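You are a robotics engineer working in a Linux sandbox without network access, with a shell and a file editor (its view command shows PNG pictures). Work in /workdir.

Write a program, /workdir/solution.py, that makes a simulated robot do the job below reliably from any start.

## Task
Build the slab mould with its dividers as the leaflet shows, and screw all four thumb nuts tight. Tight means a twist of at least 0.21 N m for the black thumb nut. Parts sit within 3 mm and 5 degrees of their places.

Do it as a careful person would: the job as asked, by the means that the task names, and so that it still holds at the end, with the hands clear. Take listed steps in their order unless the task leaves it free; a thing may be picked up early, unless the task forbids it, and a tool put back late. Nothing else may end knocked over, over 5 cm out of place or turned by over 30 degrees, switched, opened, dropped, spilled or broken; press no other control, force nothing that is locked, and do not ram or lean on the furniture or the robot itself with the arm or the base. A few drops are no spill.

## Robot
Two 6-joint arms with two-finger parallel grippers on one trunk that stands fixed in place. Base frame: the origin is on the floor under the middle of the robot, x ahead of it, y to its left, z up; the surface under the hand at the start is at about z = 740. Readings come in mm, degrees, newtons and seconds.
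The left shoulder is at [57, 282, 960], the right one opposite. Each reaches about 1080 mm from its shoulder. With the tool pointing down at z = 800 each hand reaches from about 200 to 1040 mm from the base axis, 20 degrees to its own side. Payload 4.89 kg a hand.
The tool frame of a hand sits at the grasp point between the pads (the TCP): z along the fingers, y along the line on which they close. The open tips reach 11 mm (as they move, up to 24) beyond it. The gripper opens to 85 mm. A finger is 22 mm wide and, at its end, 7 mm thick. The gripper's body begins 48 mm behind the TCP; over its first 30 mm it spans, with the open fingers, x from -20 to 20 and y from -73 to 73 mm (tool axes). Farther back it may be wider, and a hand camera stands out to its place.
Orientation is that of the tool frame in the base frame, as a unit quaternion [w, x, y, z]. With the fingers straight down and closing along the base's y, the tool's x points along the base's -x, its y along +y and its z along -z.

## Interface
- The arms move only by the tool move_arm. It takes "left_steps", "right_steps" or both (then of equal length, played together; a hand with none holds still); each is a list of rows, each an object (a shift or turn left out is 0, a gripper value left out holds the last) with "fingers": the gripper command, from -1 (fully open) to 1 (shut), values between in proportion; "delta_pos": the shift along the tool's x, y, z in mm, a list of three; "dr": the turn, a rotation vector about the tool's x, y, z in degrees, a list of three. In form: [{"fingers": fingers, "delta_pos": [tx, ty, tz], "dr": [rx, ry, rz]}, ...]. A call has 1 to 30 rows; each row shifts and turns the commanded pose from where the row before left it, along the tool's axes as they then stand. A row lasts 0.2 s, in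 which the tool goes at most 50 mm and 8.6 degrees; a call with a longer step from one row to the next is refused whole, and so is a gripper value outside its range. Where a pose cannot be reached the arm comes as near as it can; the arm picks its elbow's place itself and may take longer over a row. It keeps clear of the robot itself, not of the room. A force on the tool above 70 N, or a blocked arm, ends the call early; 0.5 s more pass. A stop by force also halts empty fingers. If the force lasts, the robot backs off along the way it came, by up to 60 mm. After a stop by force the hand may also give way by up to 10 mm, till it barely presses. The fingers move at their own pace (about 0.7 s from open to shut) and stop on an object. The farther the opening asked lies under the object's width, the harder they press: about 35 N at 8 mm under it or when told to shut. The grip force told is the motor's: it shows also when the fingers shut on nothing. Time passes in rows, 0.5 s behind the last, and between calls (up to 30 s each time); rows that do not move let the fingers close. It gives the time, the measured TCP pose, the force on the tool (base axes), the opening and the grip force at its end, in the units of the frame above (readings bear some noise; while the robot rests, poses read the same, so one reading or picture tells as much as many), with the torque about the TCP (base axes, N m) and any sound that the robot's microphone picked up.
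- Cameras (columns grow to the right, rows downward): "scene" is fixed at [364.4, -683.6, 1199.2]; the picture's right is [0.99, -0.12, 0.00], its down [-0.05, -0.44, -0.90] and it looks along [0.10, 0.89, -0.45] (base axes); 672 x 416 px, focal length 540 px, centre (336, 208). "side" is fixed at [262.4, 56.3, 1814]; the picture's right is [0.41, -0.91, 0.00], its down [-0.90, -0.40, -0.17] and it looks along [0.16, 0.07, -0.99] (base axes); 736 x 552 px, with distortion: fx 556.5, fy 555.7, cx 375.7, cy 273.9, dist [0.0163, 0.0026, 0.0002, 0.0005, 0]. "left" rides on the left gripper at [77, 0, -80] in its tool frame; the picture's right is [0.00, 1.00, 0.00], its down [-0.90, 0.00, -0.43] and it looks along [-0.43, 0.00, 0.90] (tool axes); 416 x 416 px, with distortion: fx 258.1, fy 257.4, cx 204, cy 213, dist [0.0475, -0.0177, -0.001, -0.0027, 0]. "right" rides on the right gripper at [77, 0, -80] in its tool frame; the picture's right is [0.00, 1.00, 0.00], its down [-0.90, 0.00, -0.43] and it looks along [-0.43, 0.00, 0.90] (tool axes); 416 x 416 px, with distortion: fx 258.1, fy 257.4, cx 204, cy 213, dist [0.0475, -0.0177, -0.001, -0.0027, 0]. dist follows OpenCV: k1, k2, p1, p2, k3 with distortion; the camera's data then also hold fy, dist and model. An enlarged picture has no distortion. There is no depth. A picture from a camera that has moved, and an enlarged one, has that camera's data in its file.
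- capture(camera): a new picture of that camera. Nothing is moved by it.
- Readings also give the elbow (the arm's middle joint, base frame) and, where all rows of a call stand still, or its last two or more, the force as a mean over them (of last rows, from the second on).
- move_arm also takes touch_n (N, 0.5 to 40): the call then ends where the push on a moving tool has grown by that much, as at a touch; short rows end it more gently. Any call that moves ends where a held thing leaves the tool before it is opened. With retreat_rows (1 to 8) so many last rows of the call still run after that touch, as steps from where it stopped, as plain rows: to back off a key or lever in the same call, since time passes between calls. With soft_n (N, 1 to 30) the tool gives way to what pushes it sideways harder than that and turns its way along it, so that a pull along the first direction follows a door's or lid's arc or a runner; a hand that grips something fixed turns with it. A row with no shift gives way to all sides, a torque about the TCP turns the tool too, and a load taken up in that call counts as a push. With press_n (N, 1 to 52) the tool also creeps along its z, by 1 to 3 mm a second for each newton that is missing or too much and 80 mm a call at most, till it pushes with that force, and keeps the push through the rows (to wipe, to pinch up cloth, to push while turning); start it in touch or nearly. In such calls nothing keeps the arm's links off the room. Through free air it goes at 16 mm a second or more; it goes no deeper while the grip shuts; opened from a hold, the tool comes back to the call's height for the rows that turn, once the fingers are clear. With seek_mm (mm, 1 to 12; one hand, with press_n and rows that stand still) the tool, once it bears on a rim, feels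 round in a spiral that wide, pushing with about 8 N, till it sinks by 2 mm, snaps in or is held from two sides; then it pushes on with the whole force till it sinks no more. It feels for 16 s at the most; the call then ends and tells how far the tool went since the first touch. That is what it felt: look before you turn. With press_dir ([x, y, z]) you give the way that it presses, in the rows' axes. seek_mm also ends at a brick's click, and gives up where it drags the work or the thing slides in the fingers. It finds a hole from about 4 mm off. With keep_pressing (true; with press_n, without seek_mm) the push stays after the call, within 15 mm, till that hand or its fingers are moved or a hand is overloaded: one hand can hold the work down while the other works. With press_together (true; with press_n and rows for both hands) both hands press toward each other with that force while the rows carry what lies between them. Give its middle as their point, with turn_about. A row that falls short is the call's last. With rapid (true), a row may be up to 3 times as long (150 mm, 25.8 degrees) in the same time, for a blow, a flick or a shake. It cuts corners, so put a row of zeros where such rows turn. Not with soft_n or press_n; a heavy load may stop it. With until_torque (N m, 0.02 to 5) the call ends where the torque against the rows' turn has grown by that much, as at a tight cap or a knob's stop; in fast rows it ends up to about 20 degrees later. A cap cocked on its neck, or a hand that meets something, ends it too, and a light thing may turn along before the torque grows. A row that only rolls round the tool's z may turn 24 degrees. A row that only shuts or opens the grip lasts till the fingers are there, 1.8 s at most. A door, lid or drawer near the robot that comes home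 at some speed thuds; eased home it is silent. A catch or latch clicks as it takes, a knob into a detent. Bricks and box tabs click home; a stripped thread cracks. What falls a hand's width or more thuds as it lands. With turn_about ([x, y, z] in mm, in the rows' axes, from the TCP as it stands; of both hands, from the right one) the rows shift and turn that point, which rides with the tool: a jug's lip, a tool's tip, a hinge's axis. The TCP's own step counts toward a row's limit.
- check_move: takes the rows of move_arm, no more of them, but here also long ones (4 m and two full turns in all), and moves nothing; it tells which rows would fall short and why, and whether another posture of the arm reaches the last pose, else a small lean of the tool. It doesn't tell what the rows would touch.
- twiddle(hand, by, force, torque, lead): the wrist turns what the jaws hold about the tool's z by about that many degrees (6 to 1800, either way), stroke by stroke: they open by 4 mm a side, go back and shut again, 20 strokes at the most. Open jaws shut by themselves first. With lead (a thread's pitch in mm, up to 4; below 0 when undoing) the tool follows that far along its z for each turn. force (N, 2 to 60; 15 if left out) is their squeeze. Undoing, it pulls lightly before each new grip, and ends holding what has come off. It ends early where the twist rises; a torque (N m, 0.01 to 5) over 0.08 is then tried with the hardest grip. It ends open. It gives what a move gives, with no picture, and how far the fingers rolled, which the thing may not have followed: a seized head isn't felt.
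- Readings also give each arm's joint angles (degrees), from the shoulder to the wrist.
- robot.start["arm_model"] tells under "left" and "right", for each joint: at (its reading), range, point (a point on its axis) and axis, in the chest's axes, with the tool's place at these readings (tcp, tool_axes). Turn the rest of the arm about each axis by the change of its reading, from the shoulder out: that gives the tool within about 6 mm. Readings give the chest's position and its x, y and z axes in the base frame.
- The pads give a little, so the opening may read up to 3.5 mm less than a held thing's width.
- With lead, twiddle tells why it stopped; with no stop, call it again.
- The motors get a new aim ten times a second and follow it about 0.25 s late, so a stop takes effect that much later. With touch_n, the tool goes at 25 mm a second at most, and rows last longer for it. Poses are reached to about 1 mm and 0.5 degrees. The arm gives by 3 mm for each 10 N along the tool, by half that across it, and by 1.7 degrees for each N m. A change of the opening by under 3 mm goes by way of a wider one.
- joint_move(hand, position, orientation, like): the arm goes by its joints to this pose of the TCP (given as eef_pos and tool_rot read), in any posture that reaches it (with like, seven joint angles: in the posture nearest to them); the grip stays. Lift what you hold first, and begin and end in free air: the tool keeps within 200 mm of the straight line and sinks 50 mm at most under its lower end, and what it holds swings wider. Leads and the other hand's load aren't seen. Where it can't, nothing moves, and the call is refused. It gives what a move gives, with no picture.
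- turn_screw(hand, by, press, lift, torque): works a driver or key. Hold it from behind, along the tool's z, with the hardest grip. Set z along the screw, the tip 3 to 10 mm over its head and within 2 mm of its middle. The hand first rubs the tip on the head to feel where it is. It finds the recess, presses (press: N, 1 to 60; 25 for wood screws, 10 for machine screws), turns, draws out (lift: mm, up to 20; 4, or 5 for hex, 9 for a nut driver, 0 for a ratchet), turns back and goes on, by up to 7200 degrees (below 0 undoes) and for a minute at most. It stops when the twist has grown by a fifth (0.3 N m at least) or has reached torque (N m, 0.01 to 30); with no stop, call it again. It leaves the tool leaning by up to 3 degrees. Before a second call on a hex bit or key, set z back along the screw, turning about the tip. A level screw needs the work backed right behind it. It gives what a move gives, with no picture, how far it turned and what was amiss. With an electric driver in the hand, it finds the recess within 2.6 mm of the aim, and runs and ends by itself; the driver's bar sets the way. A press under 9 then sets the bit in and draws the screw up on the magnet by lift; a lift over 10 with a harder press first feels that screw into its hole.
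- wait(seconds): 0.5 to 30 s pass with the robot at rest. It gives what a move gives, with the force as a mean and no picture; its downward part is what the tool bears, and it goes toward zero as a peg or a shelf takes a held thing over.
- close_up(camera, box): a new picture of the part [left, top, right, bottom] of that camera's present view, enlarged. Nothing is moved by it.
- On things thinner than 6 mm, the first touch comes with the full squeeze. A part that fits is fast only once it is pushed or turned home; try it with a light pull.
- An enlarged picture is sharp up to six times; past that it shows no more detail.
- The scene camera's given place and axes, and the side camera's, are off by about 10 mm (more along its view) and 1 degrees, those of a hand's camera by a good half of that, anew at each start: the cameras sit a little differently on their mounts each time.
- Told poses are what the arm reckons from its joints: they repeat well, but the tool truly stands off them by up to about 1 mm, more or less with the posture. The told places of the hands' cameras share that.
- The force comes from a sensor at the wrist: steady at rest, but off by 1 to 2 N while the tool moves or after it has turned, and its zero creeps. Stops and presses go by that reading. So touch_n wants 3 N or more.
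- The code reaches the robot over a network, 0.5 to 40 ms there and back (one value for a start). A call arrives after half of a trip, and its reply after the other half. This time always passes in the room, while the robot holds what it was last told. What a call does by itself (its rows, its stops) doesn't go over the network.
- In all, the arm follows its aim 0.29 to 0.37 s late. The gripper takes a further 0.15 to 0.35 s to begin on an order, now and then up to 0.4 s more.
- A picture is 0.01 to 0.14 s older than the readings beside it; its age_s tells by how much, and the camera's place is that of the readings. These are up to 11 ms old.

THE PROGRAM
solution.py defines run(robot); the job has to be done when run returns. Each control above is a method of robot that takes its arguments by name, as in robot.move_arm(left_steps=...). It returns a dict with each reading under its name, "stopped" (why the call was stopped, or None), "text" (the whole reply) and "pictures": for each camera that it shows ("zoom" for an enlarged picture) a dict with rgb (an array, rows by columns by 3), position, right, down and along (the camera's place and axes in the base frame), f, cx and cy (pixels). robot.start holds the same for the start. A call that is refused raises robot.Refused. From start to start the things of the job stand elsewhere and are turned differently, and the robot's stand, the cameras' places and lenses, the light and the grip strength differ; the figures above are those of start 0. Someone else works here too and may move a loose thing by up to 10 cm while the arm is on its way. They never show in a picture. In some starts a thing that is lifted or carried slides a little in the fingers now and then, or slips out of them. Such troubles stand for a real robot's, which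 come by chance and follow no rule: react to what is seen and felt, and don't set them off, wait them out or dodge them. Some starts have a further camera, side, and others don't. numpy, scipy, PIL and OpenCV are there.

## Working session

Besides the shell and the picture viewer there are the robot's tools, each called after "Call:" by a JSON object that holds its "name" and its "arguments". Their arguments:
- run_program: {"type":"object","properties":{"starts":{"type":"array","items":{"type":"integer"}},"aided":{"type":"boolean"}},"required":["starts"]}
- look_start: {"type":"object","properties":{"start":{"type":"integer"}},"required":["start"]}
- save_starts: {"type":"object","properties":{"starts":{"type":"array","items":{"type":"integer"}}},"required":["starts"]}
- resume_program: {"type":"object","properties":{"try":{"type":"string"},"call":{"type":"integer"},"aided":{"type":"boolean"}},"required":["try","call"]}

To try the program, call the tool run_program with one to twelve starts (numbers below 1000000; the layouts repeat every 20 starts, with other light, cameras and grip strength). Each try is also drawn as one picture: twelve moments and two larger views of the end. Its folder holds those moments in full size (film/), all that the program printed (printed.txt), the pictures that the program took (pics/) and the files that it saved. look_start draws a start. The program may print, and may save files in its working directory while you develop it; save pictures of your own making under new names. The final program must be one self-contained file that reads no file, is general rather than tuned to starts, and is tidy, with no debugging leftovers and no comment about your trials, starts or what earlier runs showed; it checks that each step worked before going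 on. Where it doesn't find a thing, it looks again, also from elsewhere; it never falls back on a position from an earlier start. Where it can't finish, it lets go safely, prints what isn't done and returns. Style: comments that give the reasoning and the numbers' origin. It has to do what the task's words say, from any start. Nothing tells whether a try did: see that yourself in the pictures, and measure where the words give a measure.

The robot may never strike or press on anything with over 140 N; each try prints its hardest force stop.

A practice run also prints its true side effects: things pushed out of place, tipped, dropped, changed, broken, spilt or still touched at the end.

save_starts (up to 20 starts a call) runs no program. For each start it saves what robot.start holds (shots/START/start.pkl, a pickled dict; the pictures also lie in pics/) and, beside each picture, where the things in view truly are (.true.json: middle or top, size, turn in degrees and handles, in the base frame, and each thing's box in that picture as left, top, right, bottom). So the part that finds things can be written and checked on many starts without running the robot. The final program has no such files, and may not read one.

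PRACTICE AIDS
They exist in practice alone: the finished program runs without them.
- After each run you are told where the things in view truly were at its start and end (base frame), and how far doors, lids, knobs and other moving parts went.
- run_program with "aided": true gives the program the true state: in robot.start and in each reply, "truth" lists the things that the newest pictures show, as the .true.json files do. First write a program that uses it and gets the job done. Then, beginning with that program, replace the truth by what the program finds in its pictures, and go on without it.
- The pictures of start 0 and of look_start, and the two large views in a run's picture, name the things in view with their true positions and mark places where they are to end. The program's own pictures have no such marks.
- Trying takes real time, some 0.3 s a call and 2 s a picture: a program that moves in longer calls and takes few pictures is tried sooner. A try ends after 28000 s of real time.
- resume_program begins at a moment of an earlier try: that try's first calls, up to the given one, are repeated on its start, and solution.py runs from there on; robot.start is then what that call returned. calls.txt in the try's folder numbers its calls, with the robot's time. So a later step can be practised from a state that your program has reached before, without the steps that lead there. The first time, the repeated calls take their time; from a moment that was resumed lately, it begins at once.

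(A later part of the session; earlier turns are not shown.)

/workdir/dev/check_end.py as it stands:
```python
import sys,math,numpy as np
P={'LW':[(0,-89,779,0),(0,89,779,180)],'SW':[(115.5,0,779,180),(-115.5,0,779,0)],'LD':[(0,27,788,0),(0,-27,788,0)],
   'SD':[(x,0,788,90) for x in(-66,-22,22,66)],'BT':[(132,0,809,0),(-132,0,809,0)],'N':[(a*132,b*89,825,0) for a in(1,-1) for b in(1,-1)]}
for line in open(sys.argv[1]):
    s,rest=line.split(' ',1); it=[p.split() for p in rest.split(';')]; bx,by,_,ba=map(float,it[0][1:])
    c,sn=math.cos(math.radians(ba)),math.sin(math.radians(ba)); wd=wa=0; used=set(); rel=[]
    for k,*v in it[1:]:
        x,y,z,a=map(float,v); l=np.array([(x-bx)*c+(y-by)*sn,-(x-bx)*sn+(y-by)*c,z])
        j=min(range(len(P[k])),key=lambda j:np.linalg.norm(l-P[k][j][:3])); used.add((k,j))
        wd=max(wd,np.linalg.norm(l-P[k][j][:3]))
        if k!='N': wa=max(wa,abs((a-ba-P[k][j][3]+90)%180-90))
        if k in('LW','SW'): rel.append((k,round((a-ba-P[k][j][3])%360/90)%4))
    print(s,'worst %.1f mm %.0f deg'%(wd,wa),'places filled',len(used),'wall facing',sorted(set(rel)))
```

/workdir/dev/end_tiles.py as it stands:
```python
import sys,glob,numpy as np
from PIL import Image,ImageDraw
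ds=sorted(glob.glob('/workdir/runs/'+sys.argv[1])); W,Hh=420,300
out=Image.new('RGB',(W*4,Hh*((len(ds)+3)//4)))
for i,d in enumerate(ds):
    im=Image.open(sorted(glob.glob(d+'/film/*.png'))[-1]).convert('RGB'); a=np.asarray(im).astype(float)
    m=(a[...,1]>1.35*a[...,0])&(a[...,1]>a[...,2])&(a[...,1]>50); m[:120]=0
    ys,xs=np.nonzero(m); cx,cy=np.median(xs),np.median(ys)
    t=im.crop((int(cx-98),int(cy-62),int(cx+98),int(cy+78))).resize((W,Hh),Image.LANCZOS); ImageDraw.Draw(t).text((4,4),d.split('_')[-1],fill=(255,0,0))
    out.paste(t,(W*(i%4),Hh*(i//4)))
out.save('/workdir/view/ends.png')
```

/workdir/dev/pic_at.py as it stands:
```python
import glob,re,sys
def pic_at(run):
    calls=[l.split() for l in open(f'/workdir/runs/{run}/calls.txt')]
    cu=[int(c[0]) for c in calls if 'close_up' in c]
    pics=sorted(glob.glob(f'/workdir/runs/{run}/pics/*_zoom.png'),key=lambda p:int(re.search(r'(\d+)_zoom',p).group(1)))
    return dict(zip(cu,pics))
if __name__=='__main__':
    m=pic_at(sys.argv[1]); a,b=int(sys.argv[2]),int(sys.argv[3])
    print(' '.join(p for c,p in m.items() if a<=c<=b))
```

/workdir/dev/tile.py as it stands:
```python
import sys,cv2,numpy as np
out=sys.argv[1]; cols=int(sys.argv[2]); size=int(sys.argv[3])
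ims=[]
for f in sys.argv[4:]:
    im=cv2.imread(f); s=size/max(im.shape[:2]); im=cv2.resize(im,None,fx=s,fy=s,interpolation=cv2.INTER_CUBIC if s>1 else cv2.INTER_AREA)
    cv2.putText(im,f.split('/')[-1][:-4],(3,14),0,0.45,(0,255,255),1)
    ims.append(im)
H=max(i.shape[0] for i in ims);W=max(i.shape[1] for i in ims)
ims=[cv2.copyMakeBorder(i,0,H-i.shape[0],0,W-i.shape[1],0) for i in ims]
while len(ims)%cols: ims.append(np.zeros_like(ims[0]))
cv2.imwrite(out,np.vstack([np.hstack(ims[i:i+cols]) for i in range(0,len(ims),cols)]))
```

View /workdir/view/t.png

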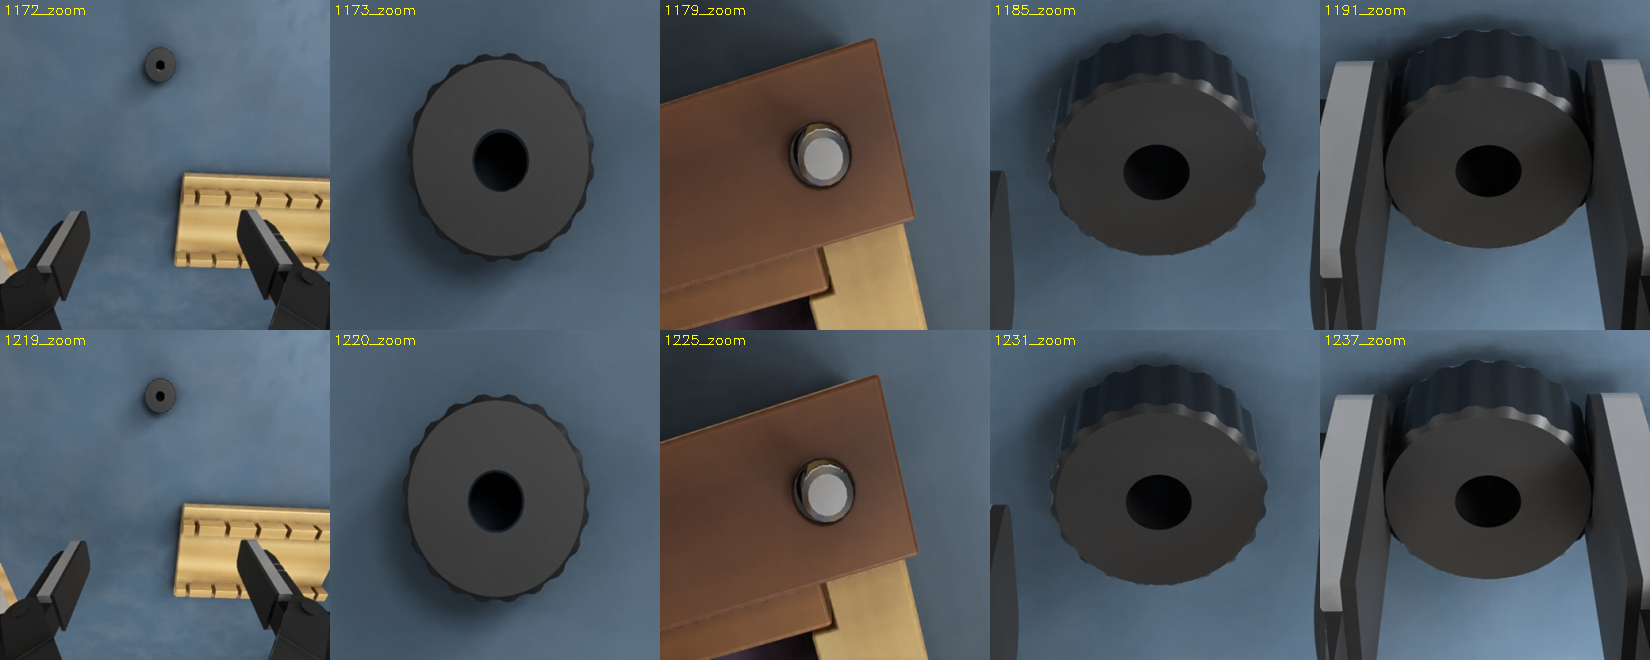

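Call:
{"name": "run_program", "arguments": {"starts": [112,113,114,115,116,117,118,119,120,121,122,123], "aided": false}}

```text
start 112: the program ran to its end; ended at 2425 s after 1091 calls; force stops 0; side effects: none; picture: runs/037_start112/film.png
truly, at the start (base frame, mm): mould base middle [558.0, 74.0, 782.0], turned -85.0 degrees; long mould wall middle [441.0, 479.0, 762.0], turned -3.0 degrees; short mould wall middle [455.0, 555.0, 762.0], turned -99.0 degrees; long divider middle [549.0, -305.0, 783.0], turned -6.0 degrees; dark batten middle [373.0, 100.0, 747.0], turned 8.0 degrees; long mould wall middle [450.0, 405.0, 762.0], turned 12.0 degrees; short mould wall middle [488.0, 332.0, 762.0], turned -86.0 degrees; long divider middle [546.0, -341.0, 783.0], turned -6.0 degrees; dark batten middle [312.0, 165.0, 747.0], turned 0.0 degrees; short divider middle [563.0, -162.0, 783.0], turned -6.0 degrees; short divider middle [560.0, -198.0, 783.0], turned -6.0 degrees; short divider middle [556.0, -233.0, 783.0], turned -6.0 degrees; short divider middle [553.0, -269.0, 783.0], turned -6.0 degrees; black thumb nut middle [303.0, -19.0, 749.0], turned -122.0 degrees; black thumb nut middle [290.0, -146.0, 749.0], turned -126.0 degrees; black thumb nut middle [331.0, -292.0, 749.0], turned 90.0 degrees
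truly, at the end (base frame, mm): mould base middle [556.0, 74.0, 782.0], turned -85.0 degrees; long mould wall middle [645.0, 82.0, 779.0], turned 95.0 degrees; short mould wall middle [546.0, 189.0, 779.0], turned -85.0 degrees; long divider middle [528.0, 71.0, 788.0], turned -85.0 degrees; dark batten middle [544.0, 205.0, 809.0], turned 95.0 degrees; long mould wall middle [467.0, 66.0, 779.0], turned -85.0 degrees; short mould wall middle [565.0, -42.0, 779.0], turned 95.0 degrees; long divider middle [582.0, 76.0, 788.0], turned -85.0 degrees; dark batten middle [568.0, -57.0, 809.0], turned -85.0 degrees; short divider middle [550.0, 139.0, 788.0], turned 5.0 degrees; short divider middle [554.0, 95.0, 788.0], turned 5.0 degrees; short divider middle [558.0, 52.0, 788.0], turned 5.0 degrees; short divider middle [561.0, 8.0, 788.0], turned 5.0 degrees; black thumb nut middle [456.0, 197.0, 825.0], turned -41.0 degrees; black thumb nut middle [657.0, -50.0, 825.0], turned -43.0 degrees; black thumb nut middle [479.0, -66.0, 825.0], turned -180.0 degrees
The far long wall is in place.
The near long wall is in place.
The left short wall is in place.
The right short wall is in place.
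The far long divider is in place.
The near long divider is in place.
The short divider 1 is in place.
The short divider 2 is in place.
The short divider 3 is in place.
The short divider 4 is in place.
The right batten is in place.
The left batten is in place.
The far left thumb nut is in place.
The near left thumb nut is in place.
The far right thumb nut is in place.
The near right thumb nut is in place.
The mould is built and its four nuts are tight.

start 113: the program ran to its end; ended at 2425 s after 1097 calls; force stops 0; side effects: none; picture: runs/037_start113/film.png
truly, at the start (base frame, mm): mould base middle [522.0, 97.0, 782.0], turned -91.0 degrees; long mould wall middle [531.0, 569.0, 762.0], turned -36.0 degrees; short mould wall middle [549.0, 345.0, 762.0], turned -80.0 degrees; long divider middle [527.0, -241.0, 783.0], turned 9.0 degrees; dark batten middle [355.0, 115.0, 747.0], turned -8.0 degrees; long mould wall middle [557.0, 428.0, 762.0], turned 176.0 degrees; short mould wall middle [516.0, 283.0, 762.0], turned -98.0 degrees; long divider middle [532.0, -276.0, 783.0], turned 9.0 degrees; dark batten middle [287.0, 308.0, 747.0], turned 2.0 degrees; short divider middle [505.0, -98.0, 783.0], turned 9.0 degrees; short divider middle [511.0, -134.0, 783.0], turned 9.0 degrees; short divider middle [516.0, -170.0, 783.0], turned 9.0 degrees; short divider middle [521.0, -205.0, 783.0], turned 9.0 degrees; black thumb nut middle [345.0, -175.0, 749.0], turned -64.0 degrees; black thumb nut middle [316.0, -36.0, 749.0], turned 80.0 degrees; black thumb nut middle [385.0, 284.0, 749.0], turned -22.0 degrees
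truly, at the end (base frame, mm): mould base middle [521.0, 97.0, 782.0], turned -91.0 degrees; long mould wall middle [610.0, 95.0, 779.0], turned 89.0 degrees; short mould wall middle [523.0, 213.0, 779.0], turned -91.0 degrees; long divider middle [494.0, 97.0, 788.0], turned 89.0 degrees; dark batten middle [524.0, 229.0, 809.0], turned -91.0 degrees; long mould wall middle [432.0, 99.0, 779.0], turned -91.0 degrees; short mould wall middle [518.0, -18.0, 779.0], turned 89.0 degrees; long divider middle [548.0, 96.0, 788.0], turned 89.0 degrees; dark batten middle [519.0, -35.0, 809.0], turned 89.0 degrees; short divider middle [522.0, 163.0, 788.0], turned -1.0 degrees; short divider middle [521.0, 119.0, 788.0], turned -1.0 degrees; short divider middle [520.0, 74.0, 788.0], turned -1.0 degrees; short divider middle [520.0, 30.0, 788.0], turned -1.0 degrees; black thumb nut middle [608.0, -37.0, 825.0], turned 20.0 degrees; black thumb nut middle [434.0, 231.0, 825.0], turned 161.0 degrees; black thumb nut middle [612.0, 227.0, 825.0], turned 63.0 degrees
The far long wall is in place.
The near long wall is in place.
The left short wall is in place.
The right short wall is in place.
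The far long divider is in place.
The near long divider is in place.
The short divider 1 is in place.
The short divider 2 is in place.
The short divider 3 is in place.
The short divider 4 is in place.
The right batten is in place.
The left batten is in place.
The far left thumb nut is in place.
The near left thumb nut is in place.
The far right thumb nut is in place.
The near right thumb nut is in place.
The mould is built and its four nuts are tight.

start 114: the program ran to its end; ended at 2411 s after 1071 calls; force stops 0; side effects: none; picture: runs/037_start114/film.png
truly, at the start (base frame, mm): mould base middle [476.0, 135.0, 782.0], turned 91.0 degrees; long mould wall middle [432.0, 565.0, 762.0], turned -12.0 degrees; short mould wall middle [350.0, 379.0, 762.0], turned -90.0 degrees; long divider middle [461.0, -248.0, 783.0], turned -11.0 degrees; dark batten middle [314.0, 174.0, 747.0], turned -3.0 degrees; long mould wall middle [397.0, 466.0, 762.0], turned 5.0 degrees; short mould wall middle [469.0, 332.0, 762.0], turned -84.0 degrees; long divider middle [455.0, -283.0, 783.0], turned -11.0 degrees; dark batten middle [261.0, 227.0, 747.0], turned -2.0 degrees; short divider middle [488.0, -106.0, 783.0], turned -11.0 degrees; short divider middle [481.0, -142.0, 783.0], turned -11.0 degrees; short divider middle [475.0, -177.0, 783.0], turned -11.0 degrees; short divider middle [468.0, -213.0, 783.0], turned -11.0 degrees; black thumb nut middle [276.0, -4.0, 749.0], turned -154.0 degrees; black thumb nut middle [306.0, -167.0, 749.0], turned 83.0 degrees; black thumb nut middle [225.0, 89.0, 749.0], turned -19.0 degrees
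truly, at the end (base frame, mm): mould base middle [474.0, 136.0, 782.0], turned 91.0 degrees; long mould wall middle [563.0, 139.0, 779.0], turned 91.0 degrees; short mould wall middle [472.0, 253.0, 779.0], turned -89.0 degrees; long divider middle [447.0, 136.0, 788.0], turned -89.0 degrees; dark batten middle [472.0, 268.0, 809.0], turned -89.0 degrees; long mould wall middle [385.0, 135.0, 779.0], turned -89.0 degrees; short mould wall middle [476.0, 21.0, 779.0], turned 91.0 degrees; long divider middle [501.0, 137.0, 788.0], turned -89.0 degrees; dark batten middle [477.0, 5.0, 809.0], turned -89.0 degrees; short divider middle [473.0, 202.0, 788.0], turned 1.0 degrees; short divider middle [473.0, 159.0, 788.0], turned 1.0 degrees; short divider middle [474.0, 114.0, 788.0], turned 1.0 degrees; short divider middle [476.0, 70.0, 788.0], turned 1.0 degrees; black thumb nut middle [383.0, 267.0, 825.0], turned -59.0 degrees; black thumb nut middle [387.0, 3.0, 825.0], turned 150.0 degrees; black thumb nut middle [560.0, 270.0, 825.0], turned 64.0 degrees
The far long wall is in place.
The near long wall is in place.
The left short wall is in place.
The right short wall is in place.
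The far long divider is in place.
The near long divider is in place.
The short divider 1 is in place.
The short divider 2 is in place.
The short divider 3 is in place.
The short divider 4 is in place.
The right batten is in place.
The left batten is in place.
The far left thumb nut is in place.
The near left thumb nut is in place.
The far right thumb nut is in place.
The near right thumb nut is in place.
The mould is built and its four nuts are tight.

start 115: the program ran to its end; ended at 2515 s after 1105 calls; force stops 0; side effects: none; picture: runs/037_start115/film.png
truly, at the start (base frame, mm): mould base middle [466.0, 32.0, 782.0], turned -95.0 degrees; long mould wall middle [400.0, 370.0, 762.0], turned 175.0 degrees; short mould wall middle [463.0, 285.0, 762.0], turned -82.0 degrees; long divider middle [406.0, -355.0, 783.0], turned -7.0 degrees; dark batten middle [318.0, 109.0, 747.0], turned 0.0 degrees; long mould wall middle [477.0, 452.0, 762.0], turned 178.0 degrees; short mould wall middle [460.0, 222.0, 762.0], turned -84.0 degrees; long divider middle [402.0, -391.0, 783.0], turned -7.0 degrees; dark batten middle [254.0, 123.0, 747.0], turned -7.0 degrees; short divider middle [424.0, -212.0, 783.0], turned -7.0 degrees; short divider middle [419.0, -248.0, 783.0], turned -7.0 degrees; short divider middle [415.0, -284.0, 783.0], turned -7.0 degrees; short divider middle [411.0, -319.0, 783.0], turned -7.0 degrees; black thumb nut middle [232.0, -144.0, 749.0], turned 95.0 degrees; black thumb nut middle [565.0, -213.0, 749.0], turned 75.0 degrees; black thumb nut middle [258.0, -212.0, 749.0], turned -120.0 degrees
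truly, at the end (base frame, mm): mould base middle [465.0, 32.0, 782.0], turned -95.0 degrees; long mould wall middle [376.0, 41.0, 779.0], turned -95.0 degrees; short mould wall middle [476.0, 148.0, 779.0], turned -95.0 degrees; long divider middle [438.0, 35.0, 788.0], turned 85.0 degrees; dark batten middle [477.0, 164.0, 809.0], turned -95.0 degrees; long mould wall middle [554.0, 24.0, 779.0], turned 85.0 degrees; short mould wall middle [455.0, -83.0, 779.0], turned 85.0 degrees; long divider middle [492.0, 30.0, 788.0], turned 85.0 degrees; dark batten middle [452.0, -99.0, 809.0], turned -95.0 degrees; short divider middle [471.0, 98.0, 788.0], turned -5.0 degrees; short divider middle [468.0, 54.0, 788.0], turned -5.0 degrees; short divider middle [463.0, 10.0, 788.0], turned -5.0 degrees; short divider middle [459.0, -34.0, 788.0], turned -5.0 degrees; black thumb nut middle [388.0, 172.0, 825.0], turned 176.0 degrees; black thumb nut middle [541.0, -108.0, 825.0], turned 156.0 degrees; black thumb nut middle [364.0, -91.0, 825.0], turned -37.0 degrees
The far long wall is in place.
The near long wall is in place.
The left short wall is in place.
The right short wall is in place.
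The far long divider is in place.
The near long divider is in place.
The short divider 1 is in place.
The short divider 2 is in place.
The short divider 3 is in place.
The short divider 4 is in place.
The right batten is in place.
The left batten is in place.
The far left thumb nut is in place.
The near left thumb nut is in place.
The far right thumb nut is in place.
The near right thumb nut is in place.
The mould is built and its four nuts are tight.

start 116: the program ran to its end; ended at 2407 s after 1032 calls; force stops 0; side effects: none; picture: runs/037_start116/film.png
truly, at the start (base frame, mm): mould base middle [556.0, 24.0, 782.0], turned -94.0 degrees; long mould wall middle [486.0, 414.0, 762.0], turned 178.0 degrees; short mould wall middle [573.0, 266.0, 762.0], turned -85.0 degrees; long divider middle [547.0, -353.0, 783.0], turned -7.0 degrees; dark batten middle [375.0, 18.0, 747.0], turned 0.0 degrees; long mould wall middle [458.0, 361.0, 762.0], turned 0.0 degrees; short mould wall middle [504.0, 216.0, 762.0], turned 98.0 degrees; long divider middle [542.0, -389.0, 783.0], turned -7.0 degrees; dark batten middle [302.0, 123.0, 747.0], turned -7.0 degrees; short divider middle [565.0, -211.0, 783.0], turned -7.0 degrees; short divider middle [560.0, -246.0, 783.0], turned -7.0 degrees; short divider middle [556.0, -282.0, 783.0], turned -7.0 degrees; short divider middle [551.0, -318.0, 783.0], turned -7.0 degrees; black thumb nut middle [277.0, -30.0, 749.0], turned 155.0 degrees; black thumb nut middle [296.0, -175.0, 749.0], turned 99.0 degrees; black thumb nut middle [408.0, -165.0, 749.0], turned 74.0 degrees
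truly, at the end (base frame, mm): mould base middle [554.0, 24.0, 782.0], turned -95.0 degrees; long mould wall middle [643.0, 17.0, 779.0], turned 85.0 degrees; short mould wall middle [563.0, 139.0, 779.0], turned -94.0 degrees; long divider middle [527.0, 27.0, 788.0], turned 86.0 degrees; dark batten middle [564.0, 155.0, 809.0], turned -95.0 degrees; long mould wall middle [465.0, 31.0, 779.0], turned -94.0 degrees; short mould wall middle [545.0, -91.0, 779.0], turned 86.0 degrees; long divider middle [581.0, 23.0, 788.0], turned 85.0 degrees; dark batten middle [543.0, -107.0, 809.0], turned -95.0 degrees; short divider middle [559.0, 91.0, 788.0], turned -5.0 degrees; short divider middle [555.0, 46.0, 788.0], turned -5.0 degrees; short divider middle [552.0, 3.0, 788.0], turned -4.0 degrees; short divider middle [548.0, -42.0, 788.0], turned -5.0 degrees; black thumb nut middle [653.0, 149.0, 825.0], turned -121.0 degrees; black thumb nut middle [632.0, -115.0, 825.0], turned -178.0 degrees; black thumb nut middle [476.0, 163.0, 825.0], turned 157.0 degrees
The far long wall is in place.
The near long wall is in place.
The left short wall is in place.
The right short wall is in place.
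The far long divider is in place.
The near long divider is in place.
The short divider 1 is in place.
The short divider 2 is in place.
The short divider 3 is in place.
The short divider 4 is in place.
The right batten is in place.
The left batten is in place.
The far left thumb nut is in place.
The near left thumb nut is in place.
The far right thumb nut is in place.
The near right thumb nut is in place.
The mould is built and its four nuts are tight.

start 117: the program ran to its end; ended at 2503 s after 1132 calls; force stops 0; side effects: none; picture: runs/037_start117/film.png
truly, at the start (base frame, mm): mould base middle [510.0, 138.0, 782.0], turned -93.0 degrees; long mould wall middle [414.0, 603.0, 762.0], turned 130.0 degrees; short mould wall middle [439.0, 387.0, 762.0], turned -86.0 degrees; long divider middle [490.0, -253.0, 783.0], turned -4.0 degrees; dark batten middle [336.0, 236.0, 747.0], turned 3.0 degrees; long mould wall middle [392.0, 457.0, 762.0], turned -1.0 degrees; short mould wall middle [455.0, 324.0, 762.0], turned -93.0 degrees; long divider middle [488.0, -289.0, 783.0], turned -4.0 degrees; dark batten middle [264.0, 281.0, 747.0], turned 6.0 degrees; short divider middle [500.0, -110.0, 783.0], turned -4.0 degrees; short divider middle [498.0, -146.0, 783.0], turned -4.0 degrees; short divider middle [495.0, -181.0, 783.0], turned -4.0 degrees; short divider middle [493.0, -217.0, 783.0], turned -4.0 degrees; black thumb nut middle [304.0, -159.0, 749.0], turned 19.0 degrees; black thumb nut middle [311.0, 54.0, 749.0], turned 7.0 degrees; black thumb nut middle [240.0, -21.0, 749.0], turned -74.0 degrees
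truly, at the end (base frame, mm): mould base middle [508.0, 139.0, 782.0], turned -93.0 degrees; long mould wall middle [598.0, 135.0, 779.0], turned 87.0 degrees; short mould wall middle [513.0, 255.0, 779.0], turned -92.0 degrees; long divider middle [482.0, 140.0, 788.0], turned 87.0 degrees; dark batten middle [514.0, 271.0, 809.0], turned 87.0 degrees; long mould wall middle [419.0, 143.0, 779.0], turned -93.0 degrees; short mould wall middle [503.0, 23.0, 779.0], turned 87.0 degrees; long divider middle [535.0, 138.0, 788.0], turned 87.0 degrees; dark batten middle [502.0, 6.0, 809.0], turned 87.0 degrees; short divider middle [511.0, 204.0, 788.0], turned -3.0 degrees; short divider middle [510.0, 161.0, 788.0], turned -3.0 degrees; short divider middle [507.0, 117.0, 788.0], turned -3.0 degrees; short divider middle [505.0, 73.0, 788.0], turned -3.0 degrees; black thumb nut middle [413.0, 11.0, 825.0], turned 93.0 degrees; black thumb nut middle [603.0, 267.0, 825.0], turned 98.0 degrees; black thumb nut middle [425.0, 275.0, 825.0], turned -53.0 degrees
The far long wall is in place.
The near long wall is in place.
The left short wall is in place.
The right short wall is in place.
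The far long divider is in place.
The near long divider is in place.
The short divider 1 is in place.
The short divider 2 is in place.
The short divider 3 is in place.
The short divider 4 is in place.
The right batten is in place.
The left batten is in place.
The far left thumb nut is in place.
The near left thumb nut is in place.
The far right thumb nut is in place.
Trying again: the near right thumb nut does not meet its stud
The near right thumb nut is in place.
The mould is built and its four nuts are tight.

start 118: the program ran to its end; ended at 2484 s after 1082 calls; force stops 0; side effects: none; picture: runs/037_start118/film.png
truly, at the start (base frame, mm): mould base middle [480.0, 147.0, 782.0], turned -85.0 degrees; long mould wall middle [496.0, 499.0, 762.0], turned -4.0 degrees; short mould wall middle [313.0, 360.0, 762.0], turned 94.0 degrees; long divider middle [420.0, -203.0, 783.0], turned -14.0 degrees; dark batten middle [311.0, 207.0, 747.0], turned 0.0 degrees; long mould wall middle [512.0, 609.0, 762.0], turned -5.0 degrees; short mould wall middle [544.0, 370.0, 762.0], turned -79.0 degrees; long divider middle [411.0, -238.0, 783.0], turned -14.0 degrees; dark batten middle [264.0, 207.0, 747.0], turned 1.0 degrees; short divider middle [455.0, -64.0, 783.0], turned -14.0 degrees; short divider middle [446.0, -98.0, 783.0], turned -14.0 degrees; short divider middle [437.0, -133.0, 783.0], turned -14.0 degrees; short divider middle [428.0, -168.0, 783.0], turned -14.0 degrees; black thumb nut middle [270.0, 34.0, 749.0], turned 149.0 degrees; black thumb nut middle [291.0, -128.0, 749.0], turned -76.0 degrees; black thumb nut middle [215.0, 139.0, 749.0], turned 92.0 degrees
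truly, at the end (base frame, mm): mould base middle [479.0, 148.0, 782.0], turned -85.0 degrees; long mould wall middle [391.0, 139.0, 779.0], turned -85.0 degrees; short mould wall middle [490.0, 32.0, 779.0], turned 95.0 degrees; long divider middle [453.0, 145.0, 788.0], turned -85.0 degrees; dark batten middle [467.0, 279.0, 809.0], turned 95.0 degrees; long mould wall middle [568.0, 155.0, 779.0], turned 95.0 degrees; short mould wall middle [469.0, 262.0, 779.0], turned -85.0 degrees; long divider middle [506.0, 149.0, 788.0], turned -85.0 degrees; dark batten middle [492.0, 16.0, 809.0], turned 95.0 degrees; short divider middle [473.0, 213.0, 788.0], turned 5.0 degrees; short divider middle [477.0, 169.0, 788.0], turned 5.0 degrees; short divider middle [481.0, 125.0, 788.0], turned 5.0 degrees; short divider middle [486.0, 81.0, 788.0], turned 5.0 degrees; black thumb nut middle [403.0, 8.0, 825.0], turned -140.0 degrees; black thumb nut middle [580.0, 24.0, 825.0], turned 11.0 degrees; black thumb nut middle [556.0, 287.0, 825.0], turned 177.0 degrees
The far long wall is in place.
The near long wall is in place.
The right short wall is in place.
The left short wall is in place.
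The far long divider is in place.
The near long divider is in place.
The short divider 1 is in place.
The short divider 2 is in place.
The short divider 3 is in place.
The short divider 4 is in place.
The right batten is in place.
The left batten is in place.
The far left thumb nut is in place.
Trying again: the thumb nut is no longer where it was seen
The near left thumb nut is in place.
The far right thumb nut is in place.
The near right thumb nut is in place.
The mould is built and its four nuts are tight.

start 119: the program ran to its end; ended at 2546 s after 1128 calls; force stops 0; side effects: none; picture: runs/037_start119/film.png
truly, at the start (base frame, mm): mould base middle [497.0, -2.0, 782.0], turned 82.0 degrees; long mould wall middle [481.0, 417.0, 762.0], turned -23.0 degrees; short mould wall middle [390.0, 252.0, 762.0], turned -98.0 degrees; long divider middle [451.0, -396.0, 783.0], turned -30.0 degrees; dark batten middle [327.0, 40.0, 747.0], turned 1.0 degrees; long mould wall middle [449.0, 305.0, 762.0], turned -2.0 degrees; short mould wall middle [449.0, 187.0, 762.0], turned -87.0 degrees; long divider middle [433.0, -427.0, 783.0], turned -30.0 degrees; dark batten middle [277.0, 76.0, 747.0], turned -177.0 degrees; short divider middle [524.0, -271.0, 783.0], turned -30.0 degrees; short divider middle [506.0, -302.0, 783.0], turned -30.0 degrees; short divider middle [488.0, -334.0, 783.0], turned -30.0 degrees; short divider middle [470.0, -365.0, 783.0], turned -30.0 degrees; black thumb nut middle [221.0, 219.0, 749.0], turned -140.0 degrees; black thumb nut middle [342.0, -153.0, 749.0], turned 170.0 degrees; black thumb nut middle [298.0, -222.0, 749.0], turned 125.0 degrees
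truly, at the end (base frame, mm): mould base middle [495.0, -2.0, 782.0], turned 82.0 degrees; long mould wall middle [583.0, -15.0, 779.0], turned 82.0 degrees; short mould wall middle [512.0, 112.0, 779.0], turned -98.0 degrees; long divider middle [469.0, 2.0, 788.0], turned 82.0 degrees; dark batten middle [514.0, 129.0, 809.0], turned 82.0 degrees; long mould wall middle [407.0, 11.0, 779.0], turned -98.0 degrees; short mould wall middle [478.0, -117.0, 779.0], turned 82.0 degrees; long divider middle [522.0, -6.0, 788.0], turned 82.0 degrees; dark batten middle [477.0, -133.0, 809.0], turned -98.0 degrees; short divider middle [505.0, 63.0, 788.0], turned -8.0 degrees; short divider middle [498.0, 19.0, 788.0], turned -8.0 degrees; short divider middle [492.0, -24.0, 788.0], turned -8.0 degrees; short divider middle [486.0, -67.0, 788.0], turned -8.0 degrees; black thumb nut middle [602.0, 116.0, 825.0], turned -53.0 degrees; black thumb nut middle [564.0, -145.0, 825.0], turned -105.0 degrees; black thumb nut middle [388.0, -120.0, 825.0], turned 153.0 degrees
The far long wall is in place.
The near long wall is in place.
The left short wall is in place.
The right short wall is in place.
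The far long divider is in place.
The near long divider is in place.
The short divider 1 is in place.
The short divider 2 is in place.
The short divider 3 is in place.
The short divider 4 is in place.
The right batten is in place.
The left batten is in place.
The far left thumb nut is in place.
Trying again: the thumb nut is no longer where it was seen
The near left thumb nut is in place.
The far right thumb nut is in place.
The near right thumb nut is in place.
The mould is built and its four nuts are tight.

start 120: the program ran to its end; ended at 1043 s after 631 calls; force stops 0; side effects: none; picture: runs/037_start120/film.png
truly, at the start (base frame, mm): mould base middle [525.0, 164.0, 782.0], turned -91.0 degrees; long mould wall middle [553.0, 572.0, 762.0], turned 15.0 degrees; short mould wall middle [438.0, 408.0, 762.0], turned -94.0 degrees; long divider middle [478.0, -209.0, 783.0], turned 0.0 degrees; dark batten middle [355.0, 190.0, 747.0], turned 1.0 degrees; long mould wall middle [437.0, 464.0, 762.0], turned 0.0 degrees; short mould wall middle [477.0, 352.0, 762.0], turned 96.0 degrees; long divider middle [478.0, -245.0, 783.0], turned 0.0 degrees; dark batten middle [295.0, 257.0, 747.0], turned 179.0 degrees; short divider middle [478.0, -65.0, 783.0], turned 0.0 degrees; short divider middle [478.0, -101.0, 783.0], turned 0.0 degrees; short divider middle [478.0, -137.0, 783.0], turned 0.0 degrees; short divider middle [478.0, -173.0, 783.0], turned 0.0 degrees; black thumb nut middle [640.0, -114.0, 749.0], turned -38.0 degrees; black thumb nut middle [306.0, 79.0, 749.0], turned -176.0 degrees; black thumb nut middle [337.0, -116.0, 749.0], turned -6.0 degrees
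truly, at the end (base frame, mm): mould base middle [525.0, 164.0, 782.0], turned -91.0 degrees; long mould wall middle [614.0, 161.0, 779.0], turned 89.0 degrees; short mould wall middle [527.0, 279.0, 779.0], turned -91.0 degrees; long divider middle [497.0, 165.0, 788.0], turned 89.0 degrees; dark batten middle [355.0, 190.0, 747.0], turned 1.0 degrees; long mould wall middle [436.0, 165.0, 779.0], turned -91.0 degrees; short mould wall middle [522.0, 47.0, 779.0], turned 89.0 degrees; long divider middle [551.0, 162.0, 788.0], turned 89.0 degrees; dark batten middle [295.0, 257.0, 747.0], turned 179.0 degrees; short divider middle [478.0, -67.0, 783.0], turned 0.0 degrees; short divider middle [478.0, -103.0, 783.0], turned 0.0 degrees; short divider middle [478.0, -139.0, 783.0], turned 0.0 degrees; short divider middle [479.0, -213.0, 768.0], turned 0.0 degrees; black thumb nut middle [640.0, -114.0, 749.0], turned -38.0 degrees; black thumb nut middle [306.0, 79.0, 749.0], turned -176.0 degrees; black thumb nut middle [337.0, -116.0, 749.0], turned -6.0 degrees
The far long wall is in place.
The near long wall is in place.
The left short wall is in place.
The right short wall is in place.
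The far long divider is in place.
The near long divider is in place.
Trying again: the short divider has slipped out of the fingers
Stopped: no short divider went in at 9 attempts
Not done: short divider 1, short divider 2, short divider 3, short divider 4, right batten, left batten, far left thumb nut, near left thumb nut, far right thumb nut, near right thumb nut

start 121: the program ran to its end; ended at 2364 s after 1044 calls; force stops 0; side effects: none; picture: runs/037_start121/film.png
truly, at the start (base frame, mm): mould base middle [614.0, 119.0, 782.0], turned 94.0 degrees; long mould wall middle [512.0, 518.0, 762.0], turned 0.0 degrees; short mould wall middle [455.0, 421.0, 762.0], turned 99.0 degrees; long divider middle [528.0, -249.0, 783.0], turned 6.0 degrees; dark batten middle [421.0, 232.0, 747.0], turned 179.0 degrees; long mould wall middle [504.0, 617.0, 762.0], turned -166.0 degrees; short mould wall middle [566.0, 354.0, 762.0], turned -102.0 degrees; long divider middle [531.0, -285.0, 783.0], turned 6.0 degrees; dark batten middle [364.0, 222.0, 747.0], turned 4.0 degrees; short divider middle [513.0, -106.0, 783.0], turned 6.0 degrees; short divider middle [516.0, -141.0, 783.0], turned 6.0 degrees; short divider middle [520.0, -177.0, 783.0], turned 6.0 degrees; short divider middle [524.0, -213.0, 783.0], turned 6.0 degrees; black thumb nut middle [706.0, -93.0, 749.0], turned 48.0 degrees; black thumb nut middle [363.0, -163.0, 749.0], turned 146.0 degrees; black thumb nut middle [437.0, -38.0, 749.0], turned 21.0 degrees
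truly, at the end (base frame, mm): mould base middle [613.0, 119.0, 782.0], turned 94.0 degrees; long mould wall middle [524.0, 114.0, 779.0], turned -86.0 degrees; short mould wall middle [620.0, 5.0, 779.0], turned 94.0 degrees; long divider middle [585.0, 117.0, 788.0], turned -86.0 degrees; dark batten middle [604.0, 251.0, 809.0], turned 94.0 degrees; long mould wall middle [702.0, 126.0, 779.0], turned 94.0 degrees; short mould wall middle [605.0, 235.0, 779.0], turned -86.0 degrees; long divider middle [639.0, 121.0, 788.0], turned -86.0 degrees; dark batten middle [621.0, -12.0, 809.0], turned 94.0 degrees; short divider middle [608.0, 185.0, 788.0], turned 4.0 degrees; short divider middle [611.0, 141.0, 788.0], turned 4.0 degrees; short divider middle [614.0, 97.0, 788.0], turned 4.0 degrees; short divider middle [617.0, 54.0, 788.0], turned 4.0 degrees; black thumb nut middle [710.0, -7.0, 825.0], turned 134.0 degrees; black thumb nut middle [532.0, -18.0, 825.0], turned -127.0 degrees; black thumb nut middle [515.0, 245.0, 825.0], turned 109.0 degrees
The far long wall is in place.
The near long wall is in place.
The right short wall is in place.
The left short wall is in place.
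The far long divider is in place.
The near long divider is in place.
The short divider 1 is in place.
The short divider 2 is in place.
The short divider 3 is in place.
The short divider 4 is in place.
The right batten is in place.
The left batten is in place.
The far left thumb nut is in place.
The near left thumb nut is in place.
The far right thumb nut is in place.
The near right thumb nut is in place.
The mould is built and its four nuts are tight.

start 122: the program ran to its end; ended at 2322 s after 1036 calls; force stops 0; side effects: none; picture: runs/037_start122/film.png
truly, at the start (base frame, mm): mould base middle [633.0, 91.0, 782.0], turned -99.0 degrees; long mould wall middle [697.0, 396.0, 762.0], turned 179.0 degrees; short mould wall middle [612.0, 304.0, 762.0], turned -86.0 degrees; long divider middle [648.0, -265.0, 783.0], turned -7.0 degrees; dark batten middle [469.0, 195.0, 747.0], turned -4.0 degrees; long mould wall middle [712.0, 520.0, 762.0], turned -9.0 degrees; short mould wall middle [465.0, 449.0, 762.0], turned 160.0 degrees; long divider middle [644.0, -301.0, 783.0], turned -7.0 degrees; dark batten middle [411.0, 236.0, 747.0], turned 179.0 degrees; short divider middle [665.0, -122.0, 783.0], turned -7.0 degrees; short divider middle [661.0, -158.0, 783.0], turned -7.0 degrees; short divider middle [657.0, -194.0, 783.0], turned -7.0 degrees; short divider middle [653.0, -229.0, 783.0], turned -7.0 degrees; black thumb nut middle [450.0, -150.0, 749.0], turned 72.0 degrees; black thumb nut middle [426.0, -88.0, 749.0], turned -149.0 degrees; black thumb nut middle [428.0, -7.0, 749.0], turned 115.0 degrees
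truly, at the end (base frame, mm): mould base middle [631.0, 91.0, 782.0], turned -99.0 degrees; long mould wall middle [544.0, 105.0, 779.0], turned -99.0 degrees; short mould wall middle [650.0, 206.0, 779.0], turned -99.0 degrees; long divider middle [605.0, 95.0, 788.0], turned 81.0 degrees; dark batten middle [651.0, 221.0, 809.0], turned -99.0 degrees; long mould wall middle [720.0, 78.0, 779.0], turned 81.0 degrees; short mould wall middle [614.0, -23.0, 779.0], turned 81.0 degrees; long divider middle [658.0, 87.0, 788.0], turned 81.0 degrees; dark batten middle [611.0, -40.0, 809.0], turned 81.0 degrees; short divider middle [642.0, 156.0, 788.0], turned -9.0 degrees; short divider middle [634.0, 113.0, 788.0], turned -9.0 degrees; short divider middle [628.0, 69.0, 788.0], turned -9.0 degrees; short divider middle [621.0, 26.0, 788.0], turned -9.0 degrees; black thumb nut middle [699.0, -53.0, 825.0], turned 155.0 degrees; black thumb nut middle [563.0, 235.0, 825.0], turned -124.0 degrees; black thumb nut middle [739.0, 208.0, 825.0], turned -161.0 degrees
The far long wall is in place.
The near long wall is in place.
The right short wall is in place.
The left short wall is in place.
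The far long divider is in place.
The near long divider is in place.
The short divider 1 is in place.
The short divider 2 is in place.
The short divider 3 is in place.
The short divider 4 is in place.
The right batten is in place.
The left batten is in place.
The far left thumb nut is in place.
The near left thumb nut is in place.
The far right thumb nut is in place.
The near right thumb nut is in place.
The mould is built and its four nuts are tight.

start 123: the program ran to its end; ended at 2454 s after 1046 calls; force stops 0; side effects: none; picture: runs/037_start123/film.png
truly, at the start (base frame, mm): mould base middle [533.0, 97.0, 782.0], turned -80.0 degrees; long mould wall middle [534.0, 489.0, 762.0], turned 14.0 degrees; short mould wall middle [543.0, 347.0, 762.0], turned 79.0 degrees; long divider middle [532.0, -271.0, 783.0], turned -3.0 degrees; dark batten middle [374.0, 157.0, 747.0], turned -1.0 degrees; long mould wall middle [487.0, 411.0, 762.0], turned -3.0 degrees; short mould wall middle [488.0, 290.0, 762.0], turned -90.0 degrees; long divider middle [530.0, -307.0, 783.0], turned -3.0 degrees; dark batten middle [306.0, 173.0, 747.0], turned 8.0 degrees; short divider middle [540.0, -127.0, 783.0], turned -3.0 degrees; short divider middle [538.0, -163.0, 783.0], turned -3.0 degrees; short divider middle [536.0, -199.0, 783.0], turned -3.0 degrees; short divider middle [534.0, -235.0, 783.0], turned -3.0 degrees; black thumb nut middle [329.0, -87.0, 749.0], turned -138.0 degrees; black thumb nut middle [337.0, -342.0, 749.0], turned 107.0 degrees; black thumb nut middle [384.0, -173.0, 749.0], turned 52.0 degrees
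truly, at the end (base frame, mm): mould base middle [531.0, 97.0, 782.0], turned -80.0 degrees; long mould wall middle [619.0, 113.0, 779.0], turned 100.0 degrees; short mould wall middle [552.0, -16.0, 779.0], turned 100.0 degrees; long divider middle [504.0, 92.0, 788.0], turned -79.0 degrees; dark batten middle [507.0, 228.0, 809.0], turned -80.0 degrees; long mould wall middle [443.0, 81.0, 779.0], turned -80.0 degrees; short mould wall middle [510.0, 211.0, 779.0], turned -80.0 degrees; long divider middle [557.0, 102.0, 788.0], turned -79.0 degrees; dark batten middle [555.0, -33.0, 809.0], turned 100.0 degrees; short divider middle [518.0, 162.0, 788.0], turned 10.0 degrees; short divider middle [527.0, 118.0, 788.0], turned 10.0 degrees; short divider middle [535.0, 76.0, 788.0], turned 10.0 degrees; short divider middle [543.0, 32.0, 788.0], turned 11.0 degrees; black thumb nut middle [420.0, 211.0, 825.0], turned -111.0 degrees; black thumb nut middle [467.0, -48.0, 825.0], turned -171.0 degrees; black thumb nut middle [642.0, -16.0, 825.0], turned 135.0 degrees
The far long wall is in place.
The near long wall is in place.
The right short wall is in place.
The left short wall is in place.
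The far long divider is in place.
The near long divider is in place.
The short divider 1 is in place.
The short divider 2 is in place.
The short divider 3 is in place.
The short divider 4 is in place.
The right batten is in place.
The left batten is in place.
The far left thumb nut is in place.
The near left thumb nut is in place.
The far right thumb nut is in place.
The near right thumb nut is in place.
The mould is built and its four nuts are tight.
```

```bash
cd /workdir
cat > dev/ends/037.txt <<'EOF'
112 B 556 74 782 -85; LW 645 82 779 95; SW 546 189 779 -85; LD 528 71 788 -85; BT 544 205 809 95; LW 467 66 779 -85; SW 565 -42 779 95; LD 582 76 788 -85; BT 568 -57 809 -85; SD 550 139 788 5; SD 554 95 788 5; SD 558 52 788 5; SD 561 8 788 5; N 456 197 825 0; N 657 -50 825 0; N 479 -66 825 0
113 B 521 97 782 -91; LW 610 95 779 89; SW 523 213 779 -91; LD 494 97 788 89; BT 524 229 809 -91; LW 432 99 779 -91; SW 518 -18 779 89; LD 548 96 788 89; BT 519 -35 809 89; SD 522 163 788 -1; SD 521 119 788 -1; SD 520 74 788 -1; SD 520 30 788 -1; N 608 -37 825 0; N 434 231 825 0; N 612 227 825 0
114 B 474 136 782 91; LW 563 139 779 91; SW 472 253 779 -89; LD 447 136 788 -89; BT 472 268 809 -89; LW 385 135 779 -89; SW 476 21 779 91; LD 501 137 788 -89; BT 477 5 809 -89; SD 473 202 788 1; SD 473 159 788 1; SD 474 114 788 1; SD 476 70 788 1; N 383 267 825 0; N 387 3 825 0; N 560 270 825 0
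115 B 465 32 782 -95; LW 376 41 779 -95; SW 476 148 779 -95; LD 438 35 788 85; BT 477 164 809 -95; LW 554 24 779 85; SW 455 -83 779 85; LD 492 30 788 85; BT 452 -99 809 -95; SD 471 98 788 -5; SD 468 54 788 -5; SD 463 10 788 -5; SD 459 -34 788 -5; N 388 172 825 0; N 541 -108 825 0; N 364 -91 825 0
116 B 554 24 782 -95; LW 643 17 779 85; SW 563 139 779 -94; LD 527 27 788 86; BT 564 155 809 -95; LW 465 31 779 -94; SW 545 -91 779 86; LD 581 23 788 85; BT 543 -107 809 -95; SD 559 91 788 -5; SD 555 46 788 -5; SD 552 3 788 -4; SD 548 -42 788 -5; N 653 149 825 0; N 632 -115 825 0; N 476 163 825 0
117 B 508 139 782 -93; LW 598 135 779 87; SW 513 255 779 -92; LD 482 140 788 87; BT 514 271 809 87; LW 419 143 779 -93; SW 503 23 779 87; LD 535 138 788 87; BT 502 6 809 87; SD 511 204 788 -3; SD 510 161 788 -3; SD 507 117 788 -3; SD 505 73 788 -3; N 413 11 825 0; N 603 267 825 0; N 425 275 825 0
118 B 479 148 782 -85; LW 391 139 779 -85; SW 490 32 779 95; LD 453 145 788 -85; BT 467 279 809 95; LW 568 155 779 95; SW 469 262 779 -85; LD 506 149 788 -85; BT 492 16 809 95; SD 473 213 788 5; SD 477 169 788 5; SD 481 125 788 5; SD 486 81 788 5; N 403 8 825 0; N 580 24 825 0; N 556 287 825 0
119 B 495 -2 782 82; LW 583 -15 779 82; SW 512 112 779 -98; LD 469 2 788 82; BT 514 129 809 82; LW 407 11 779 -98; SW 478 -117 779 82; LD 522 -6 788 82; BT 477 -133 809 -98; SD 505 63 788 -8; SD 498 19 788 -8; SD 492 -24 788 -8; SD 486 -67 788 -8; N 602 116 825 0; N 564 -145 825 0; N 388 -120 825 0
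121 B 613 119 782 94; LW 524 114 779 -86; SW 620 5 779 94; LD 585 117 788 -86; BT 604 251 809 94; LW 702 126 779 94; SW 605 235 779 -86; LD 639 121 788 -86; BT 621 -12 809 94; SD 608 185 788 4; SD 611 141 788 4; SD 614 97 788 4; SD 617 54 788 4; N 710 -7 825 0; N 532 -18 825 0; N 515 245 825 0
122 B 631 91 782 -99; LW 544 105 779 -99; SW 650 206 779 -99; LD 605 95 788 81; BT 651 221 809 -99; LW 720 78 779 81; SW 614 -23 779 81; LD 658 87 788 81; BT 611 -40 809 81; SD 642 156 788 -9; SD 634 113 788 -9; SD 628 69 788 -9; SD 621 26 788 -9; N 699 -53 825 0; N 563 235 825 0; N 739 208 825 0
123 B 531 97 782 -80; LW 619 113 779 100; SW 552 -16 779 100; LD 504 92 788 -79; BT 507 228 809 -80; LW 443 81 779 -80; SW 510 211 779 -80; LD 557 102 788 -79; BT 555 -33 809 100; SD 518 162 788 10; SD 527 118 788 10; SD 535 76 788 10; SD 543 32 788 11; N 420 211 825 0; N 467 -48 825 0; N 642 -16 825 0
EOF
python3 dev/check_end.py dev/ends/037.txt; python3 dev/end_tiles.py '037*'; awk '$1>440' runs/037_start120/calls.txt | awk '{printf "%s:%s%s ",$1,int($2),($4=="close_up"?"P":($4=="check_move"?"c":""))}'; python3 dev/tile.py view/t.png 4 400 $(python3 dev/pic_at.py 037_start120 520 560 | tr ' ' '\n' | head -8)
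```

```text
112 worst 1.4 mm 0 deg places filled 15 wall facing [('LW', 0), ('SW', 0)]
113 worst 1.2 mm 0 deg places filled 15 wall facing [('LW', 0), ('SW', 0)]
114 worst 1.5 mm 0 deg places filled 15 wall facing [('LW', 0), ('SW', 0)]
115 worst 1.6 mm 0 deg places filled 15 wall facing [('LW', 0), ('SW', 0)]
116 worst 1.7 mm 1 deg places filled 15 wall facing [('LW', 0), ('SW', 0)]
117 worst 1.5 mm 1 deg places filled 15 wall facing [('LW', 0), ('SW', 0)]
118 worst 1.8 mm 0 deg places filled 15 wall facing [('LW', 0), ('SW', 0)]
119 worst 1.1 mm 0 deg places filled 15 wall facing [('LW', 0), ('SW', 0)]
121 worst 1.7 mm 0 deg places filled 15 wall facing [('LW', 0), ('SW', 0)]
122 worst 1.4 mm 0 deg places filled 15 wall facing [('LW', 0), ('SW', 0)]
123 worst 1.6 mm 1 deg places filled 15 wall facing [('LW', 0), ('SW', 0)]
441:653 442:657 443:661 444:662 445:663 446:664 447:665 448:668 449:669 450:671 451:672 452:674 453:675 454:677 455:678 456:680 457:681 458:685 459:687 460:689 461:690 462:694 463:697 464:699 465:701 466:702c 467:706 468:706P 469:706P 470:706P 471:707c 472:709 473:709P 474:712 475:712P 476:717 477:719 478:720 479:720P 480:721 481:724 482:725 483:725P 484:727 485:729 486:731 487:734 488:734P 489:737 490:737P 491:740 492:740P 493:743 494:743P 495:747 496:750 497:750P 498:753 499:753P 500:756 501:756P 502:759 503:759P 504:763c 505:765 506:770 507:770P 508:772P 509:772P 510:774P 511:777 512:781 513:783 514:784 515:788 516:790 517:793 518:795 519:798 520:798c 521:799 522:803 523:805 524:805P 525:807P 526:807P 527:810P 528:812 529:816 530:819 531:823 532:825 533:828 534:830 535:833 536:833c 537:834 538:838 539:840 540:840P 541:843P 542:843P 543:845P 544:847 545:851 546:854 547:858 548:860 549:864 550:865 551:868 552:868c 553:869 554:873 555:876 556:876P 557:878P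 558:878P 559:880P 560:882 561:886 562:889 563:893 564:895 565:898 566:900 567:903 568:903c 569:904 570:908 571:910 572:910P 573:912P 574:912P 575:915P 576:917 577:921 578:924 579:928 580:930 581:933 582:935 583:938 584:938c 585:939 586:943 587:945 588:945P 589:947P 590:947P 591:950P 592:952 593:956 594:958 595:962 596:965 597:968 598:970 599:972 600:972c 601:974 602:978 603:980 604:980P 605:982P 606:982P 607:984P 608:986 609:991 610:993 611:997 612:999 613:1003 614:1004 615:1007 616:1007c 617:1008 618:1012 619:1015 620:1015P 621:1017P 622:1017P 623:1020P 624:1022 625:1026 626:1029 627:1033 628:1035 629:1038 630:1040 631:1043 
```

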